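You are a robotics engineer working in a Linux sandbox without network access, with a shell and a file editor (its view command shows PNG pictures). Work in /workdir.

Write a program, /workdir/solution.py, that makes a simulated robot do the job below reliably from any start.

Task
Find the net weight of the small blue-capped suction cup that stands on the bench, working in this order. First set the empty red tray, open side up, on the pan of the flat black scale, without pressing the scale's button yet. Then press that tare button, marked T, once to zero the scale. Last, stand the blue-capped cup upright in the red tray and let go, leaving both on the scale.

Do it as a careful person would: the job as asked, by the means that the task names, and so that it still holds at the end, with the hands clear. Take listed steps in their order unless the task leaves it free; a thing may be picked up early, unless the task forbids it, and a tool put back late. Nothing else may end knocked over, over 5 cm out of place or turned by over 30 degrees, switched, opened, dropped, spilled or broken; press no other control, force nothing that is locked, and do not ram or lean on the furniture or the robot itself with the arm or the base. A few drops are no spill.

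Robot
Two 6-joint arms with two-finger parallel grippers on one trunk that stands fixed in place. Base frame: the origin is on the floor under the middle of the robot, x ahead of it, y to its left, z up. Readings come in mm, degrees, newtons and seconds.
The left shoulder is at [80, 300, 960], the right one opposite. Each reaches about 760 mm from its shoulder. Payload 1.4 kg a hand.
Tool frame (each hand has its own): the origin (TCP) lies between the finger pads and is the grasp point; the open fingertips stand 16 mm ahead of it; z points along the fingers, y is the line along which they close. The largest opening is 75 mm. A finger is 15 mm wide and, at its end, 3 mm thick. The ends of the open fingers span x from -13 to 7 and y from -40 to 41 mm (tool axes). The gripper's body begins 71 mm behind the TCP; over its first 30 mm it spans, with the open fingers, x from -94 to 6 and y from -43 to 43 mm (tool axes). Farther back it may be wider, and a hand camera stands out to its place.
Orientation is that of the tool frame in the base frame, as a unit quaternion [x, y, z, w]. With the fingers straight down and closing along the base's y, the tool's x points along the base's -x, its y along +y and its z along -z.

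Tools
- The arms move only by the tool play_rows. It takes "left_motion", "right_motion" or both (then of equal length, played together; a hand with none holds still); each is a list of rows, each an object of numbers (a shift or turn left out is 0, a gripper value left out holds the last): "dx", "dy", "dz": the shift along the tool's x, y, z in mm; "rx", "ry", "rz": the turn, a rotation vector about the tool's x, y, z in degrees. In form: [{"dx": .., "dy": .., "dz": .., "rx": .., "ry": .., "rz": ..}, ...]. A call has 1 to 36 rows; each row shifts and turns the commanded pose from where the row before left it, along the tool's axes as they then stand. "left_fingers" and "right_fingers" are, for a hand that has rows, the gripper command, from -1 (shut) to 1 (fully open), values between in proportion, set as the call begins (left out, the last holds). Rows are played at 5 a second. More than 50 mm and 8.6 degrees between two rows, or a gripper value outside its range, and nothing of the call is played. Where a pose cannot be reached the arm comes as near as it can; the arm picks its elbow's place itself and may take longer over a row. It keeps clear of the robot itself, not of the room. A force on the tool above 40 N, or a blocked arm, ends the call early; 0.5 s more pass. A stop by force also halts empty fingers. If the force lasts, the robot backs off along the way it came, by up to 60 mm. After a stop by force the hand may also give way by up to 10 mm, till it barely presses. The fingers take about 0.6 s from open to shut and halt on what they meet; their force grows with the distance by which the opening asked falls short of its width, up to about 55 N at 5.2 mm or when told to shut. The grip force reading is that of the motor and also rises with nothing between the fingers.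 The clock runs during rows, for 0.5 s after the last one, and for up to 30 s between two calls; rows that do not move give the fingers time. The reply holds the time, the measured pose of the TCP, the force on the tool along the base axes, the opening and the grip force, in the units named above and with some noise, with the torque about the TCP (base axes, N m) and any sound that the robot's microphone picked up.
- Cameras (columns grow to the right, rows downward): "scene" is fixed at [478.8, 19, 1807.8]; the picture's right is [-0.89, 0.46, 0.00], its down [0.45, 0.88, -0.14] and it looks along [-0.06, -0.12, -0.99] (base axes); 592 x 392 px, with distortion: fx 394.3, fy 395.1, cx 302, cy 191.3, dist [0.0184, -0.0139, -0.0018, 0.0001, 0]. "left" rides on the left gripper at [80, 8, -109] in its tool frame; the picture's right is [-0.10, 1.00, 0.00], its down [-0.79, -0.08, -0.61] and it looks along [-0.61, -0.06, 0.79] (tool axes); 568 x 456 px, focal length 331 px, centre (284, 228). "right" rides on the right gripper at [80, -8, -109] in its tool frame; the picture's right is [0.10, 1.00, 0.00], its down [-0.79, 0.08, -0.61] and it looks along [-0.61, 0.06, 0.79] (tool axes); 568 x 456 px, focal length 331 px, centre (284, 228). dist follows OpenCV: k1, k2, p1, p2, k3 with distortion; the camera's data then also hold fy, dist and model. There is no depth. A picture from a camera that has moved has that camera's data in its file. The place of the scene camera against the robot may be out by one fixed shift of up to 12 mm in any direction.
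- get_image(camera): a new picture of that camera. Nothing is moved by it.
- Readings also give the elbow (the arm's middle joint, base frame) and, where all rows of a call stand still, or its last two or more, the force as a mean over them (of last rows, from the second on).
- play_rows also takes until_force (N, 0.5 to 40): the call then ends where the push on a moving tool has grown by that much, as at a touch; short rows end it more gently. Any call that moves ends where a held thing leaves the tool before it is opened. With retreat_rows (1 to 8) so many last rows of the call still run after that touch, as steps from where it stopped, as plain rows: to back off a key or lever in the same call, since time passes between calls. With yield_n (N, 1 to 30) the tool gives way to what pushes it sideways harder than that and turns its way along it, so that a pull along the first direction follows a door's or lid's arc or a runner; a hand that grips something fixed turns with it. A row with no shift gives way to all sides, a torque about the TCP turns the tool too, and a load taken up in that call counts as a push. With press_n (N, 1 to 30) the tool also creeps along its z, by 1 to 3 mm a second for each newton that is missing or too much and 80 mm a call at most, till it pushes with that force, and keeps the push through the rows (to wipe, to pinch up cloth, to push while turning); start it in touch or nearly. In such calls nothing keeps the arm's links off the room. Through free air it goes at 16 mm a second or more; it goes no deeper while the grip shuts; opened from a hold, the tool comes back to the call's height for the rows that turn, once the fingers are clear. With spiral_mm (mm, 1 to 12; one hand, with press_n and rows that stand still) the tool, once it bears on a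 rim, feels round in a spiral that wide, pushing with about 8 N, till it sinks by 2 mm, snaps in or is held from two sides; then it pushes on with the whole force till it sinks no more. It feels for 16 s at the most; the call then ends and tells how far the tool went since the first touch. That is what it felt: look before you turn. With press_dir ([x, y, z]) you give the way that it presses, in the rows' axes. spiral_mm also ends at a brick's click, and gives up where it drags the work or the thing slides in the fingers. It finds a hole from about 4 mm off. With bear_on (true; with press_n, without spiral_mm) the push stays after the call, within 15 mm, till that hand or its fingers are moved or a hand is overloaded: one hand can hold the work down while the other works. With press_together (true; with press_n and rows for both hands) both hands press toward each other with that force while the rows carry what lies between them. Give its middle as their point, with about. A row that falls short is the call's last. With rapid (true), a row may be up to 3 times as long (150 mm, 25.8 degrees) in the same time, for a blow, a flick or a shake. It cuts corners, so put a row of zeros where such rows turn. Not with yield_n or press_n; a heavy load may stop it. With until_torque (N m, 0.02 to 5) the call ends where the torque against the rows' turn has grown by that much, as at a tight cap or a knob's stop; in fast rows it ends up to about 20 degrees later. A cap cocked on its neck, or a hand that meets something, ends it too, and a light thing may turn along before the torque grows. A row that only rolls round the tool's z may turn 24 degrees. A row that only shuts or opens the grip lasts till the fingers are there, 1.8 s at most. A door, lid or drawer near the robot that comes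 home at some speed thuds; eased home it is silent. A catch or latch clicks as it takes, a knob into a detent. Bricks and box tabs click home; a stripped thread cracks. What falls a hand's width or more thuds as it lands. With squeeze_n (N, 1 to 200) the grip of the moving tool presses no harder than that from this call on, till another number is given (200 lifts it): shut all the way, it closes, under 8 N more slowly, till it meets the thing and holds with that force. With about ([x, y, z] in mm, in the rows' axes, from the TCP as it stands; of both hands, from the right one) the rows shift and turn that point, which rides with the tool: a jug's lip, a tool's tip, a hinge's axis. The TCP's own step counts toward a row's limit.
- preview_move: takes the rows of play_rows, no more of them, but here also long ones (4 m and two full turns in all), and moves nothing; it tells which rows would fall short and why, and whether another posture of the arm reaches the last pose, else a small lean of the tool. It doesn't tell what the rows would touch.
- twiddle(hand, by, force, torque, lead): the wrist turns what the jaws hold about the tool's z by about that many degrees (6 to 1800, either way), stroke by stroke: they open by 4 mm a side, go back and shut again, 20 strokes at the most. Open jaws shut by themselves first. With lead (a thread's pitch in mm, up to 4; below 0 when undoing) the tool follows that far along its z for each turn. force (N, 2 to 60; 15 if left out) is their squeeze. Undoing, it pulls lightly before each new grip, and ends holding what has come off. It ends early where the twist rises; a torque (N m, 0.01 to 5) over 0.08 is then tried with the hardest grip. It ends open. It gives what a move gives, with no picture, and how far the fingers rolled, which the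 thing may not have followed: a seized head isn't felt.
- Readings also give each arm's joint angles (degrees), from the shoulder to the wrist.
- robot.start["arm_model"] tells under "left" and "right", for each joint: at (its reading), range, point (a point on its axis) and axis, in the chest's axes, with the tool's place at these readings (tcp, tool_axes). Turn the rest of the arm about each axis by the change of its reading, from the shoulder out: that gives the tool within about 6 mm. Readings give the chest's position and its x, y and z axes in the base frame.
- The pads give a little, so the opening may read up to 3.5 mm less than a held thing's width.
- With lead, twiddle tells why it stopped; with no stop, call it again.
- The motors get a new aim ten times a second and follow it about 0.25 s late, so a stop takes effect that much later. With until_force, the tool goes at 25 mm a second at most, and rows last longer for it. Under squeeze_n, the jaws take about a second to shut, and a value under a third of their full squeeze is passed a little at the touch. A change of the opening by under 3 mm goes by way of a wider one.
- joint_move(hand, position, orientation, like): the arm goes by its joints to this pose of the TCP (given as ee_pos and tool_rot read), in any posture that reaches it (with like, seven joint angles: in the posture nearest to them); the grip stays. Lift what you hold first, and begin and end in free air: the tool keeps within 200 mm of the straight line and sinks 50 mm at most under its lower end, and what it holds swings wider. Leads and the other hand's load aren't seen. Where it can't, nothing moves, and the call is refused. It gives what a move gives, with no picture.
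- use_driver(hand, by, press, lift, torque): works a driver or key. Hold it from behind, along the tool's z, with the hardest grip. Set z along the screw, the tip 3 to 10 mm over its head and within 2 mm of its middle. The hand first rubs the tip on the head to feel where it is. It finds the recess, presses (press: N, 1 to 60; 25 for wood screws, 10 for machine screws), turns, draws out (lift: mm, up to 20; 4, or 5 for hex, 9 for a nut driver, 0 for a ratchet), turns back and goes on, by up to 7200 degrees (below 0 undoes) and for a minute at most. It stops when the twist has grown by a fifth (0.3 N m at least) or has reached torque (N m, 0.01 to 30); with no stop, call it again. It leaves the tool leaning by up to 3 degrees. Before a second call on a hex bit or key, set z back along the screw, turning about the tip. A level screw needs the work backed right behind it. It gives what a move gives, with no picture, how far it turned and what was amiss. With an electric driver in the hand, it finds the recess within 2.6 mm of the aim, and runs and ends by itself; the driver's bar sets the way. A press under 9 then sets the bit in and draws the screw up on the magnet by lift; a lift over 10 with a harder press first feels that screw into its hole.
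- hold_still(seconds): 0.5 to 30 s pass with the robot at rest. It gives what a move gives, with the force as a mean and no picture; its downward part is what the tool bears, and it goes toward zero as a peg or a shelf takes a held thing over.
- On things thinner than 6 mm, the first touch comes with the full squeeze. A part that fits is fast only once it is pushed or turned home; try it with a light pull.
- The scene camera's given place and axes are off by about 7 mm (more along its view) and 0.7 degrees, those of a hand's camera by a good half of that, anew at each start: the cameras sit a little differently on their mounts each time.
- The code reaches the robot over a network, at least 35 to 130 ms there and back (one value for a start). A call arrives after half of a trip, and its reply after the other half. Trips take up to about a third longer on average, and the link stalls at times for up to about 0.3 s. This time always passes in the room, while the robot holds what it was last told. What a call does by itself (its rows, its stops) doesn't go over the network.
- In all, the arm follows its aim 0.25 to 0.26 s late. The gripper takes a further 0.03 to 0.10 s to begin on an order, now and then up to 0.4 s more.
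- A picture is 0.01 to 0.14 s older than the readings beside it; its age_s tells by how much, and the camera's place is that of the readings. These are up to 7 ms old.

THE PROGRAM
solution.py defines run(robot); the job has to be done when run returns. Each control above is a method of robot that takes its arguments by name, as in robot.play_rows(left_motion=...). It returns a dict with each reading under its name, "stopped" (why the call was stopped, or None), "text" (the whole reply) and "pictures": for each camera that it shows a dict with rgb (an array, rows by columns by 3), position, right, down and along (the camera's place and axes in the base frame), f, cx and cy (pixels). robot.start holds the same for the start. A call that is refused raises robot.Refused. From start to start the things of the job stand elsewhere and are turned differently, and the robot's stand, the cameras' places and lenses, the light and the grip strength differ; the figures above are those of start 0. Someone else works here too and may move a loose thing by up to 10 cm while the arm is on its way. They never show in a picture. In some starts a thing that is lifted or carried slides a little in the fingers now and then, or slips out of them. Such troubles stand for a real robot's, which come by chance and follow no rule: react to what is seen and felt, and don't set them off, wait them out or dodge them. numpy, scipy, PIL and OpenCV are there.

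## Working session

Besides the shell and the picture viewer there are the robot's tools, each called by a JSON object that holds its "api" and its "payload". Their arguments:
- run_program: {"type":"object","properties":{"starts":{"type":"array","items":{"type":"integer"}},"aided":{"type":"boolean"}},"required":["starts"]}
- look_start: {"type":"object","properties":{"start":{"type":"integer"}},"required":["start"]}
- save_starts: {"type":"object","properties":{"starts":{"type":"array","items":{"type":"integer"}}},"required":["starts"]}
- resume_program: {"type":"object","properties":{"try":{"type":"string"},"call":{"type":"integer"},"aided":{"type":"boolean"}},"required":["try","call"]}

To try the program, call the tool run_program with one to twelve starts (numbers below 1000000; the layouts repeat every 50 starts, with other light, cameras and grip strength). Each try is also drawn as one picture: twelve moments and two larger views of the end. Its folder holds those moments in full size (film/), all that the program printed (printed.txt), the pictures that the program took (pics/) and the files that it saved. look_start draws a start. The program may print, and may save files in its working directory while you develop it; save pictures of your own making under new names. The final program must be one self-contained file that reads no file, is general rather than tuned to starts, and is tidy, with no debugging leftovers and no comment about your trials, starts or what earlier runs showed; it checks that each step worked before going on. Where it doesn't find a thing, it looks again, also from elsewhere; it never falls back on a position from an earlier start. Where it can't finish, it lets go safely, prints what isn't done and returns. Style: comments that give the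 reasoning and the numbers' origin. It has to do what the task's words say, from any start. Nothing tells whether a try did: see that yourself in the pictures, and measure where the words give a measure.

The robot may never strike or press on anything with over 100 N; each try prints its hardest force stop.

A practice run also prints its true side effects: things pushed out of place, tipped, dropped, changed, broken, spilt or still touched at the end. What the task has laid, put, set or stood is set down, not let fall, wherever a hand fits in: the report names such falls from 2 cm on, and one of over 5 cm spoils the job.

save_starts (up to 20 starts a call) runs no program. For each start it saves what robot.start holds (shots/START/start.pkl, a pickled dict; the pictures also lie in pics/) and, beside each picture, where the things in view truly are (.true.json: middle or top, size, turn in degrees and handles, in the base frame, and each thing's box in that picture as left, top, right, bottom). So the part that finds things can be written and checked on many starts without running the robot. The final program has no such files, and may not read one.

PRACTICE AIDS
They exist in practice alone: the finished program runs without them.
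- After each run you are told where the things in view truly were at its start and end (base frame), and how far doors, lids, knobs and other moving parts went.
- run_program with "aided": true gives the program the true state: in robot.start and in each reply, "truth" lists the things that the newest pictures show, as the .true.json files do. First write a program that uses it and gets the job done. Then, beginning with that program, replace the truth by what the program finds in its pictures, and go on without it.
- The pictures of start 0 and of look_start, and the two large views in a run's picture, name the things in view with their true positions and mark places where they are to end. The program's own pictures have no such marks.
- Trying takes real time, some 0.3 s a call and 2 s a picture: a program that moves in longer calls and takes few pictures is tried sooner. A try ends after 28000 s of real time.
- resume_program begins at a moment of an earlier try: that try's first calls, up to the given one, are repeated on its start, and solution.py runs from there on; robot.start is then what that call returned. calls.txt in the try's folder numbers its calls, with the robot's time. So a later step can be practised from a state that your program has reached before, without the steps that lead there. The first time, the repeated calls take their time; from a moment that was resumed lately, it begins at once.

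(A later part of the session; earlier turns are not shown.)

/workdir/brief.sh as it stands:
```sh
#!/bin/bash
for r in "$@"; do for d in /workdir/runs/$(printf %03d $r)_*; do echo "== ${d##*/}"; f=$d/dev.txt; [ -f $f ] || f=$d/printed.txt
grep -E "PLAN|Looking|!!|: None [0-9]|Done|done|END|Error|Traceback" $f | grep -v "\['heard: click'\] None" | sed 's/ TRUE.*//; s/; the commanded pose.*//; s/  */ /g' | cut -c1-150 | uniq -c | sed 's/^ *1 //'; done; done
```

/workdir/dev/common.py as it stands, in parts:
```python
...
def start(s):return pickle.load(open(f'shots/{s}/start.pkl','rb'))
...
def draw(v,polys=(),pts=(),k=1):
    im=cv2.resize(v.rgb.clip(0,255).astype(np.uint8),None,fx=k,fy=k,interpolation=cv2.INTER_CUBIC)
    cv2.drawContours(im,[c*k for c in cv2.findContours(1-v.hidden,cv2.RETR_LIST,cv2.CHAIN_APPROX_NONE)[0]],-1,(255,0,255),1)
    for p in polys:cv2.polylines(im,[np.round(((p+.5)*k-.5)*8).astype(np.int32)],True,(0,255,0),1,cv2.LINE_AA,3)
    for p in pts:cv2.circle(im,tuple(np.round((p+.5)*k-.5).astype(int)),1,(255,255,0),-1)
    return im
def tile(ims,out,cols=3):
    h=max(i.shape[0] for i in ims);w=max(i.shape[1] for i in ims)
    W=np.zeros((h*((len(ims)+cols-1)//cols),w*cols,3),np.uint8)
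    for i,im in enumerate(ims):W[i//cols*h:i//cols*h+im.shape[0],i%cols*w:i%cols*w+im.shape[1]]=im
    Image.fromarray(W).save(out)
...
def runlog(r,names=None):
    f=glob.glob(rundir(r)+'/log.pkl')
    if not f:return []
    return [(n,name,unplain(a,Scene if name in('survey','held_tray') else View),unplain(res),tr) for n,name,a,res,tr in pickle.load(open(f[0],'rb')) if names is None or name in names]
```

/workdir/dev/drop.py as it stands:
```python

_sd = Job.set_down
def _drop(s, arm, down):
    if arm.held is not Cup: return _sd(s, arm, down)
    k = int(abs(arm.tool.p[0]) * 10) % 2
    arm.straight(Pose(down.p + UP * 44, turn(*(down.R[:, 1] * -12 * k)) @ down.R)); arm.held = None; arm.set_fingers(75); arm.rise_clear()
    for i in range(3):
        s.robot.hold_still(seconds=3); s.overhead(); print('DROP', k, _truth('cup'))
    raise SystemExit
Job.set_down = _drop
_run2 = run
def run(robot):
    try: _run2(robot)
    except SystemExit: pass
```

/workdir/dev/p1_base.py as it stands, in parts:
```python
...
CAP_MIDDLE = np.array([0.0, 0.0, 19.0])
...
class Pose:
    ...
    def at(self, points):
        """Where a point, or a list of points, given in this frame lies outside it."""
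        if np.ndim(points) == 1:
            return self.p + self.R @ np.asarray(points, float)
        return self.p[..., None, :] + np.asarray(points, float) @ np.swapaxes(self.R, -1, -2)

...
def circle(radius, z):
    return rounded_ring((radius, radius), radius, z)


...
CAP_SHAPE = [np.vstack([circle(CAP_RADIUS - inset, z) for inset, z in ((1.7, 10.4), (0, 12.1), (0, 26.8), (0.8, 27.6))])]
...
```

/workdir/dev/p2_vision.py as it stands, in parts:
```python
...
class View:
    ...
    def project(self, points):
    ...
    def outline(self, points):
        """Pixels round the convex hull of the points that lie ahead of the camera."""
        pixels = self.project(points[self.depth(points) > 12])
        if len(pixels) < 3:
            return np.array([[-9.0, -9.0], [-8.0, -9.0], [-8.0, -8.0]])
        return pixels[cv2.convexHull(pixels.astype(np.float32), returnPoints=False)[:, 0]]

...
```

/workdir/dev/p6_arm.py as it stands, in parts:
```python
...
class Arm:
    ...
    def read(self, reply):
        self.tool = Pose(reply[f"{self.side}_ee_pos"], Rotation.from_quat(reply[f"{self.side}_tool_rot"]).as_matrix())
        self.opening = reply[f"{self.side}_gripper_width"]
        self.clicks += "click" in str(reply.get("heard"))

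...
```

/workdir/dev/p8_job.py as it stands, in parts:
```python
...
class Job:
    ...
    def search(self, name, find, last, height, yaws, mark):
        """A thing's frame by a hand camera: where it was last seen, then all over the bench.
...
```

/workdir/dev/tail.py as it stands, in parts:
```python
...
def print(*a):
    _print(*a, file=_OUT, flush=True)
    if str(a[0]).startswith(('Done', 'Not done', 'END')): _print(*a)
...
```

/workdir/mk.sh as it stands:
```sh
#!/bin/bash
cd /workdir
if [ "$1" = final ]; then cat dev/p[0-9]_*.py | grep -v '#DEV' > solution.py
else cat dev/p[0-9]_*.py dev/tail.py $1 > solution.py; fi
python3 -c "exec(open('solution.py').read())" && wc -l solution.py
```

```bash
cd /workdir; ./brief.sh 9; cat > carry.sh <<'E'
#!/bin/bash
for d in /workdir/runs/$(printf %03d $1)_*; do echo -n "${d##*/}: "; python3 - $d/dev.txt <<'P'
import re,sys
L=open(sys.argv[1]).read().split('\n');o=''
for i,l in enumerate(L):
    if l.startswith('  grip'):
        k=re.search(r'believed (\w+)',l)[1];m=re.search(k+r'\(-?\d+,-?\d+,(\d+) y\S+ t(\d+)',L[i-1])
        gz=re.findall(r'-?[\d.]+',l.split(']')[0])[2]
        o+=f" {k[0]}{float(l.split()[-1]):.0f}/{m and m[1]}t{m and m[2]}(g{float(gz):.0f})"+('?' if 'None' in L[i-1] else '')
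    if l.endswith('touch') and not re.search(r' w0\.\d',l):o+=' d'+re.search(r'err\[(.*?)\]',l)[1].split()[2]+';'
print(o)
P
done
E
chmod +x carry.sh; ./carry.sh 9; ./mk.sh dev/drop.py; grep -n "" runs/009_start27/calls.txt | sed -n '58,66p' | cut -c1-120; grep -n "grip \[" -B1 runs/009_start{9,18,27}/dev.txt | grep close_cup | cut -c1-80; grep SURVEY runs/009_start{9,18,27}/dev.txt | cut -c1-50
```

```text
== 009_start18
PLAN tray right grip [ 0. 96.5 24. ] yaw180.0 tilt35.8 end [ 515.4 -202. 838. ] yaw-179.6 tilt0.0 1.8s
PLAN cup right grip [ 0. 0. 23.] yaw60.0 tilt45.0 end [ 515.6 -203.7 842. ] yaw-44.6 tilt0.0 1.9s
Done. Net weight of the cup: 16 g.
END calls 68 time 124.6
== 009_start24
PLAN tray right grip [ 0. 96.5 24. ] yaw0.0 tilt31.0 end [ 601.3 -247.2 838. ] yaw4.4 tilt0.0 1.8s
PLAN cup left grip [ 0. 0. 23.] yaw-15.0 tilt30.0 end [520. -25. 820.] yaw-30.0 tilt0.0 1.6s
PLAN cup right grip [ 0. 0. 23.] yaw30.0 tilt25.0 end [ 602.6 -248.2 842. ] yaw-25.7 tilt0.0 1.3s
Done. Net weight of the cup: 16 g.
END calls 92 time 165.9
== 009_start25
PLAN tray left grip [ 0. 96.5 24. ] yaw180.0 tilt31.0 end [525. 110. 820.] yaw165.0 tilt0.0 3.0s
Looking again: the tray is not where it was seen before.
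PLAN tray left grip [ 0. 96.5 24. ] yaw180.0 tilt26.2 end [525. 110. 820.] yaw165.0 tilt0.0 2.8s
PLAN tray right grip [ 0. 96.5 24. ] yaw180.0 tilt26.2 end [ 547.1 -109.6 838. ] yaw179.9 tilt0.0 1.4s
PLAN cup left grip [ 0. 0. 23.] yaw-15.0 tilt40.0 end [532.9 -98.2 842. ] yaw-28.9 tilt0.0 0.9s
Done. Net weight of the cup: 16 g.
END calls 100 time 193.5
== 009_start26
PLAN tray left grip [66.5 0. 24. ] yaw-90.0 tilt21.5 end [500. 140. 820.] yaw75.0 tilt0.0 0.7s
PLAN tray left grip [-66.5 0. 24. ] yaw-90.0 tilt35.8 end [557.2 -84.2 838. ] yaw4.5 tilt0.0 0.6s
 !! 42 [] stopped in row 9 (left hand): the held thing left the tool
Looking again: stopped in row 9 (left hand): the held thing left the tool
PLAN tray left grip [-66.5 0. 24. ] yaw-90.0 tilt35.8 end [557.2 -84.2 838. ] yaw4.5 tilt0.0 0.5s
PLAN cup left grip [ 0. 0. 23.] yaw0.0 tilt40.0 end [544. -72. 842.] yaw-40.6 tilt0.0 0.8s
Done. Net weight of the cup: 16 g.
END calls 107 time 201.1
== 009_start27
PLAN tray left grip [-66.5 0. 24. ] yaw-90.0 tilt35.8 end [ 532.3 -107.1 838. ] yaw4.8 tilt0.0 1.2s
PLAN cup left grip [ 0. 0. 23.] yaw0.0 tilt40.0 end [518.1 -96. 842. ] yaw-40.6 tilt0.0 0.9s
Done. Net weight of the cup: 16 g.
END calls 72 time 135.6
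== 009_start28
PLAN tray left grip [-22. 96.5 24. ] yaw0.0 tilt40.7 end [ 549.5 -184.6 838. ] yaw0.6 tilt0.0 3.4s
PLAN cup left grip [ 0. 0. 23.] yaw0.0 tilt20.0 end [440. 50. 820.] yaw-30.0 tilt0.0 1.1s
PLAN cup right grip [ 0. 0. 23.] yaw45.0 tilt20.0 end [ 553.1 -186.9 842. ] yaw-29.2 tilt0.0 1.2s
Done. Net weight of the cup: 16 g.
END calls 90 time 163.8
== 009_start29
PLAN tray right grip [ 0. 96.5 24. ] yaw0.0 tilt40.7 end [ 555.5 -159.8 838. ] yaw5.7 tilt0.0 2.5s
PLAN cup left grip [ 0. 0. 23.] yaw0.0 tilt20.0 end [480. 0. 820.] yaw-30.0 tilt0.0 1.1s
PLAN cup right grip [ 0. 0. 23.] yaw30.0 tilt20.0 end [ 552.6 -162.9 842. ] yaw-9.4 tilt0.0 1.1s
Done. Net weight of the cup: 16 g.
END calls 94 time 171.9
== 009_start9
PLAN tray right grip [ 0. 96.5 24. ] yaw0.0 tilt40.7 end [ 543.1 -241.1 838. ] yaw0.1 tilt0.0 4.1s
PLAN cup right grip [ 0. 0. 23.] yaw15.0 tilt20.0 end [ 541.2 -244.2 842. ] yaw-14.8 tilt0.0 1.5s
Looking again: the cup is not where it was seen before.
PLAN cup right grip [ 0. 0. 23.] yaw45.0 tilt20.0 end [ 541.2 -244.2 842. ] yaw-44.8 tilt0.0 1.5s
Done. Net weight of the cup: 16 g.
END calls 76 time 147.1
009_start18:  t846/842t1(g26) t854/856t1(g31) d0.1; c839/834t0(g21) c862/863t1(g21) d-0.;
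009_start24:  t842/840t1(g22) t866/864t1(g22) d2.1; c840/838t1(g20) c842/839t0(g20) d3.8; c838/834t1(g20) c863/857t4(g19) d4.8;
009_start25:  t847/848t0(g22) t849/845t1(g22) d0.4; t847/843t1(g25) t854/859t2(g30) d-0.2; c844/843t0(g19) c867/862t0(g19) d5.4;
009_start26:  t845/843t0(g23) t888/887t0(g23) d0.5; t844/842t1(g24) t844/842t1(g23) t853/851t1(g34) d2.4; c839/837t1(g21) c859/855t0(g26) d5.4;
009_start27:  t845/844t1(g23) t864/862t1(g23) d2.2; c838/837t0(g21) c886/883t0(g20) d4.8;
009_start28:  t843/838t1(g24) t865/857t1(g26) d5.4; c844/841t0(g19) c841/836t0(g19) d6.9; c836/837t0(g25) c864/864t1(g23) d0.3;
009_start29:  t844/843t0(g22) t863/861t1(g20) d0.3; c840/838t0(g20) c841/837t1(g20) d4.2; c839/836t0(g20) c862/858t1(g20) d3.1;
009_start9:  t844/841t1(g23) t864/863t1(g20) d0.4; c844/840t1(g20) c862/861t3(g19) d0.9;
1434 solution.py
58:58 104.4 s play_rows
59:59 106.1 s play_rows
60:60 106.2 s get_image
61:61 112.1 s play_rows
62:62 112.2 s get_image
63:63 114.2 s play_rows
64:64 115.6 s play_rows
65:65 117.2 s play_rows
66:66 119.1 s play_rows
runs/009_start9/dev.txt-80-  [64] close_cup: [444.7  47.2 850.3] yaw1.7 tilt4.1 
runs/009_start9/dev.txt-83-  [66] close_cup: [ 547.6 -245.6  868.5] yaw-42.6 til
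runs/009_start18/dev.txt-69-  [56] close_cup: [401.1 230.5 843.9] yaw-0.5 tilt1.
runs/009_start18/dev.txt-72-  [58] close_cup: [ 516.6 -202.6  865.9] yaw-45.0 ti
runs/009_start27/dev.txt-72-  [60] close_cup: [543.4 320.8 837.3] yaw1.3 tilt4.2
runs/009_start27/dev.txt-75-  [62] close_cup: [533.2 -89.1 886.6] yaw-39.2 tilt4
runs/009_start9/dev.txt:SURVEY [3] t5.3 scale [ 52
runs/009_start9/dev.txt:SURVEY [9] t15.3 scale [ 5
runs/009_start9/dev.txt:SURVEY [30] t54.8 scale [ 
runs/009_start9/dev.txt:SURVEY [45] t81.8 scale [ 
runs/009_start9/dev.txt:SURVEY [54] t102.7 scale [
runs/009_start9/dev.txt:SURVEY [73] t139.4 scale [
runs/009_start18/dev.txt:SURVEY [3] t6.8 scale [ 5
runs/009_start18/dev.txt:SURVEY [9] t16.4 scale [ 
runs/009_start18/dev.txt:SURVEY [30] t52.0 scale [
runs/009_start18/dev.txt:SURVEY [45] t76.9 scale [
runs/009_start18/dev.txt:SURVEY [65] t117.0 scale 
runs/009_start27/dev.txt:SURVEY [3] t6.8 scale [ 5
runs/009_start27/dev.txt:SURVEY [9] t18.0 scale [ 
runs/009_start27/dev.txt:SURVEY [32] t58.6 scale [
runs/009_start27/dev.txt:SURVEY [48] t87.7 scale [
runs/009_start27/dev.txt:SURVEY [69] t126.4 scale 
```

{"api": "run_program", "payload": {"starts": [27,18,30,31], "aided": true}}

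```text
start 27: the program ran to its end; ended at 140 s after 78 calls; force stops 0; side effects: blue-capped suction cup was let fall 3 cm into its place; picture: runs/010_start27/film.png
truly, at the start (base frame, mm): red hold tray middle [598.0, 92.0, 834.0], turned 70.0 degrees; check scale pan top [548.0, -108.0, 838.0], turned -90.0 degrees; check scale tare button middle [444.0, -163.0, 839.0], slid to -0.0 (shut 0.0, open 2.0); blue-capped suction cup middle [545.0, 321.0, 841.0], turned 143.0 degrees; red hold tray top [598.0, 92.0, 824.0], turned 70.0 degrees; check scale middle [530.0, -108.0, 829.0], turned -90.0 degrees; spares drawer middle [562.0, -182.0, 701.0], slid to 0.0 (shut 0.0, open 340.0)
truly, at the end (base frame, mm): red hold tray middle [553.0, -108.0, 852.0], turned 5.0 degrees; check scale pan top [548.0, -108.0, 838.0], turned -90.0 degrees; blue-capped suction cup middle [550.0, -88.0, 863.0], turned 113.0 degrees; red hold tray top [553.0, -108.0, 842.0], turned 5.0 degrees; check scale middle [530.0, -108.0, 829.0], turned -90.0 degrees; spares drawer middle [562.0, -182.0, 701.0], slid to 0.0 (shut 0.0, open 340.0); black parts tray middle [900.0, 62.0, 834.0], turned -180.0 degrees
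truly, parts that move: check scale tare button slides from 0 (shut) to 2 (open) mm: -0 at the start, -0 to 2 on the way, -0 at the end; spares drawer slides from 0 (shut) to 340 (open) mm: 0 at the start, 0 to 0 on the way, 0 at the end; emergency stop slides from 0 (shut) to 8 (open) mm: 0 at the start, 0 to 0 on the way, 0 at the end; belt stop button slides from 0 (shut) to 4 (open) mm: -0 at the start, -0 to -0 on the way, -0 at the end; count reset button slides from 0 (shut) to 4 (open) mm: -0 at the start, -0 to -0 on the way, -0 at the end; belt start button slides from 0 (shut) to 4 (open) mm: -0 at the start, -0 to -0 on the way, -0 at the end
END calls 78 time 129.2

start 18: the program ran to its end; ended at 146 s after 81 calls; force stops 0; side effects: blue cup tipped; blue-capped suction cup was let fall 4 cm into its place; picture: runs/010_start18/film.png
truly, at the start (base frame, mm): red hold tray middle [585.0, 95.0, 834.0], turned 160.0 degrees; check scale pan top [509.0, -200.0, 838.0], turned -90.0 degrees; check scale tare button middle [405.0, -255.0, 839.0], slid to -0.0 (shut 0.0, open 2.0); blue-capped suction cup middle [408.0, 226.0, 841.0], turned 105.0 degrees; red hold tray top [585.0, 95.0, 824.0], turned 160.0 degrees; check scale middle [491.0, -200.0, 829.0], turned -90.0 degrees; spares drawer middle [562.0, -182.0, 701.0], slid to 0.0 (shut 0.0, open 340.0)
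truly, at the end (base frame, mm): red hold tray middle [510.0, -203.0, 852.0], turned -180.0 degrees; check scale pan top [509.0, -200.0, 838.0], turned -90.0 degrees; blue-capped suction cup middle [560.0, -189.0, 865.0], turned 90.0 degrees; red hold tray top [510.0, -203.0, 842.0], turned -180.0 degrees; check scale middle [491.0, -200.0, 829.0], turned -90.0 degrees; spares drawer middle [562.0, -182.0, 701.0], slid to 0.0 (shut 0.0, open 340.0); black parts tray middle [861.0, -30.0, 834.0], turned 180.0 degrees
truly, parts that move: check scale tare button slides from 0 (shut) to 2 (open) mm: -0 at the start, -0 to 2 on the way, -0 at the end; spares drawer slides from 0 (shut) to 340 (open) mm: 0 at the start, 0 to 0 on the way, 0 at the end; tool drawer slides from 0 (shut) to 340 (open) mm: 0 at the start, 0 to 0 on the way, 0 at the end
END calls 81 time 134.6

start 30: the program ran to its end; ended at 166 s after 96 calls; force stops 0; side effects: blue cup tipped; blue-capped suction cup was let fall 4 cm into its place; picture: runs/010_start30/film.png
truly, at the start (base frame, mm): red hold tray middle [617.0, 51.0, 834.0], turned -150.0 degrees; check scale pan top [548.0, -200.0, 838.0], turned -90.0 degrees; check scale tare button middle [444.0, -255.0, 839.0], slid to -0.0 (shut 0.0, open 2.0); blue-capped suction cup middle [450.0, 104.0, 841.0], turned -91.0 degrees; red hold tray top [617.0, 51.0, 824.0], turned -150.0 degrees; check scale middle [530.0, -200.0, 829.0], turned -90.0 degrees; spares drawer middle [562.0, -132.0, 701.0], slid to 0.0 (shut 0.0, open 340.0)
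truly, at the end (base frame, mm): red hold tray middle [552.0, -202.0, 852.0], turned -179.0 degrees; check scale pan top [548.0, -200.0, 838.0], turned -90.0 degrees; check scale tare button middle [444.0, -255.0, 839.0], slid to -0.0 (shut 0.0, open 2.0); blue-capped suction cup middle [467.0, 46.0, 835.0], turned -179.0 degrees; red hold tray top [552.0, -202.0, 842.0], turned -179.0 degrees; check scale middle [530.0, -200.0, 829.0], turned -90.0 degrees; spares drawer middle [562.0, -132.0, 701.0], slid to 0.0 (shut 0.0, open 340.0); black parts tray middle [900.0, -30.0, 834.0], turned 180.0 degrees
truly, parts that move: check scale tare button slides from 0 (shut) to 2 (open) mm: -0 at the start, -0 to 2 on the way, -0 at the end; spares drawer slides from 0 (shut) to 340 (open) mm: 0 at the start, 0 to 0 on the way, 0 at the end; tool drawer slides from 0 (shut) to 340 (open) mm: 0 at the start, 0 to 0 on the way, 0 at the end
END calls 96 time 155.3

start 31: the program ran to its end; ended at 121 s after 68 calls; force stops 0; side effects: blue-capped suction cup was let fall 3 cm into its place; picture: runs/010_start31/film.png
truly, at the start (base frame, mm): red hold tray middle [500.0, -148.0, 834.0], turned 78.0 degrees; check scale pan top [548.0, -398.0, 838.0], turned -90.0 degrees; blue-capped suction cup middle [543.0, -6.0, 841.0], turned -66.0 degrees; red hold tray top [500.0, -148.0, 824.0], turned 78.0 degrees; check scale middle [530.0, -398.0, 829.0], turned -90.0 degrees
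truly, at the end (base frame, mm): red hold tray middle [555.0, -392.0, 852.0], turned 0.0 degrees; check scale pan top [548.0, -398.0, 838.0], turned -90.0 degrees; blue-capped suction cup middle [569.0, -391.0, 863.0], turned -113.0 degrees; red hold tray top [555.0, -392.0, 842.0], turned 0.0 degrees; check scale middle [530.0, -398.0, 829.0], turned -90.0 degrees; weed killer sachet middle [705.0, -590.0, 823.0], turned 13.0 degrees; spares drawer middle [562.0, -182.0, 701.0], slid to 0.0 (shut 0.0, open 340.0); tool drawer middle [562.0, -612.0, 701.0], slid to 0.0 (shut 0.0, open 340.0); weed killer sachet middle [830.0, -585.0, 823.0], turned 7.0 degrees; sponge middle [700.0, -715.0, 836.0]; black parts tray middle [900.0, -228.0, 834.0], turned 180.0 degrees; rubber stamp middle [825.0, -705.0, 859.0], turned -90.0 degrees
truly, parts that move: check scale tare button slides from 0 (shut) to 2 (open) mm: -0 at the start, -0 to 2 on the way, -0 at the end; tool drawer slides from 0 (shut) to 340 (open) mm: 0 at the start, 0 to 0 on the way, 0 at the end; spares drawer slides from 0 (shut) to 340 (open) mm: 0 at the start, 0 to 0 on the way, 0 at the end
END calls 68 time 109.6
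```

```bash
cd /workdir; grep -E "DROP|Looking|!!" runs/010_*/dev.txt | cut -c1-150
```

```text
runs/010_start18/dev.txt:   !! 40 ['heard: click'] None
runs/010_start18/dev.txt:Looking again: the cup is not where it was seen before.
runs/010_start18/dev.txt:DROP 1  TRUE cup(560,-189,835 y90 t73)
runs/010_start18/dev.txt:DROP 1  TRUE cup(560,-189,835 y90 t73)
runs/010_start18/dev.txt:DROP 1  TRUE cup(560,-189,835 y90 t73)
runs/010_start27/dev.txt:   !! 42 ['heard: click'] None
runs/010_start27/dev.txt:Looking again: the hand camera does not find the cup.
runs/010_start27/dev.txt:DROP 0  TRUE cup(550,-88,842 y113 t0)
runs/010_start27/dev.txt:DROP 0  TRUE cup(550,-88,842 y113 t0)
runs/010_start27/dev.txt:DROP 0  TRUE cup(550,-88,842 y113 t0)
runs/010_start30/dev.txt:   !! 60 ['heard: click'] None
runs/010_start30/dev.txt:Looking again: the hand camera does not find the cup.
runs/010_start30/dev.txt:DROP 0  TRUE cup(467,46,808 y-179 t97)
runs/010_start30/dev.txt:DROP 0  TRUE cup(467,46,808 y-179 t97)
runs/010_start30/dev.txt:DROP 0  TRUE cup(467,46,808 y-179 t97)
runs/010_start31/dev.txt:   !! 41 ['heard: click'] None
runs/010_start31/dev.txt:DROP 1  TRUE cup(569,-391,842 y-113 t0)
runs/010_start31/dev.txt:DROP 1  TRUE cup(569,-391,842 y-113 t0)
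runs/010_start31/dev.txt:DROP 1  TRUE cup(569,-391,842 y-113 t0)
```

```bash
cd /workdir; grep -B5 -h "Looking" runs/010_*/dev.txt | grep -E "close_cup|Looking" | cut -c1-150; ls runs/010_start18/ runs/010_start18/film; python3 - <<'E'
from PIL import Image
import glob
ims=[]
for s in (18,30):
    f=sorted(glob.glob(f'runs/010_start{s}/pics/*scene.png'))[-1];print(f);ims.append(Image.open(f))
W=Image.new('RGB',(1184,392))
for i,im in enumerate(ims):W.paste(im,(592*i,0))
W.save('pics/a.png')
E
```

```text
  [52] close_cup: [412.8 229.  818.2] yaw2.0 tilt1.2 d[ 8.5 -3.2 -3.8] 0.0s TRUE cup(408,226,820 y105 t0)
  [55] close_cup: [416.1 175.  819.5] yaw2.0 tilt1.2 d[  3.2 -54.    1.3] 0.0s TRUE cup(413,174,820 y104 t0)
Looking again: the cup is not where it was seen before.
  [50] close_cup: [544.3 313.6 818.5] yaw1.6 tilt4.1 d[-6.   3.7  0.3] 0.0s TRUE cup(545,321,820 y143 t0)
  [53] close_cup: None 0.0s TRUE cup(488,241,820 y139 t0)
Looking again: the hand camera does not find the cup.
  [68] close_cup: [445.7 105.1 822.7] yaw-0.6 tilt1.2 d[-4.6  0.5  5.7] 0.0s TRUE cup(450,104,820 y-91 t0)
  [71] close_cup: None 0.0s TRUE cup(489,166,820 y-90 t0)
Looking again: the hand camera does not find the cup.
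runs/010_start18/:
calls.txt
dev.txt
film
film.png
joints.pkl
log.pkl
pics
printed.txt
solution.py

runs/010_start18/film:
00_0s.png
01_13s.png
02_24s.png
03_42s.png
04_48s.png
05_70s.png
06_79s.png
07_99s.png
08_110s.png
09_131s.png
10_138s.png
11_146s.png
runs/010_start18/pics/099_scene.png
runs/010_start30/pics/116_scene.png
```

View /workdir/runs/010_start18/film.png

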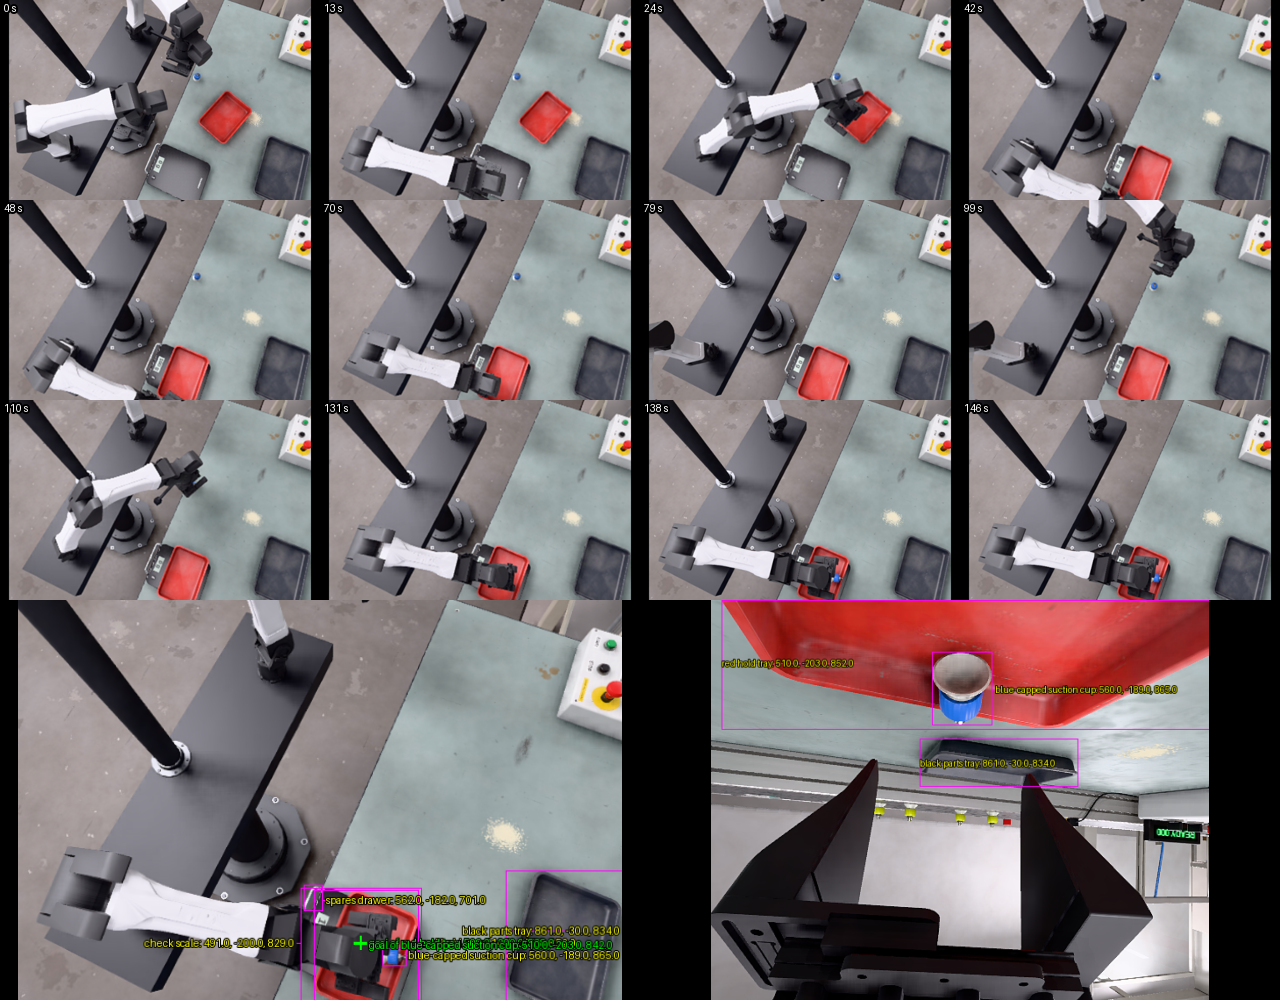

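```bash
cd /workdir; cat > dev/t14.py <<'E'
exec(open('dev/common.py').read())
SK=np.vstack([circle(18,0),circle(18,1.5),circle(9,10.4)]);ST=np.vstack([circle(6.5,27.6),circle(6.5,32),circle(3.5,43)])
ims=[]
for r,ns in(('9_27',(53,56,58)),('9_18',(50,52,54)),('9_9',(59,61,62))):
  for n,name,a,res,tr in runlog(r,['close_cup']):
    if res is None or a[3][0]!=8:continue
    v=a[0];k=3;im=draw(v,[v.outline(res.at(s)) for s in(SK,ST,CAP_SHAPE[0])],k=k);c=(v.project(res.at(CAP_MIDDLE))*k).astype(int)
    ims.append(cv2.getRectSubPix(im,(380,380),tuple(map(float,c)))[::-1,::-1])
tile(ims[:6],'pics/a.png',3)
E
python3 dev/t14.py; python3 -c "
import pickle;s=pickle.load(open('/workdir/shots/30/start.pkl','rb'));print(s['arm_model']['right']['range'],s['arm_model']['right']['at'],list(s))"; tail -9 runs/010_start30/calls.txt runs/010_start18/calls.txt 2>/dev/null || tail -n 8 runs/010_start30/calls.txt runs/010_start18/calls.txt
```

```text
[[-148.0, 173.0], [-88.0, 118.0], [0.0, 0.0], [2.0, 175.0], [-88.0, 88.0], [2.0, 178.0], [-118.0, 118.0]] [25.88, 7.0, 0.0, 88.18, 84.69, 90.42, 25.62] ['stopped', 'text', 'time', 'left_ee_pos', 'left_tool_rot', 'left_force', 'left_moment', 'left_gripper_width', 'left_grasp_force', 'left_joint angles', 'left_elbow', 'right_ee_pos', 'right_tool_rot', 'right_force', 'right_moment', 'right_gripper_width', 'right_grasp_force', 'right_joint angles', 'right_elbow', 'chest position', 'chest axes', 'pictures', 'arm_model']
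==> runs/010_start30/calls.txt <==
89 153.3 s play_rows
90 155.3 s play_rows
91 158.8 s hold_still
92 158.9 s get_image
93 162.5 s hold_still
94 162.6 s get_image
95 166.2 s hold_still
96 166.2 s get_image

==> runs/010_start18/calls.txt <==
74 133.2 s play_rows
75 134.6 s play_rows
76 138.2 s hold_still
77 138.3 s get_image
78 141.9 s hold_still
79 141.9 s get_image
80 145.6 s hold_still
81 145.6 s get_image
```

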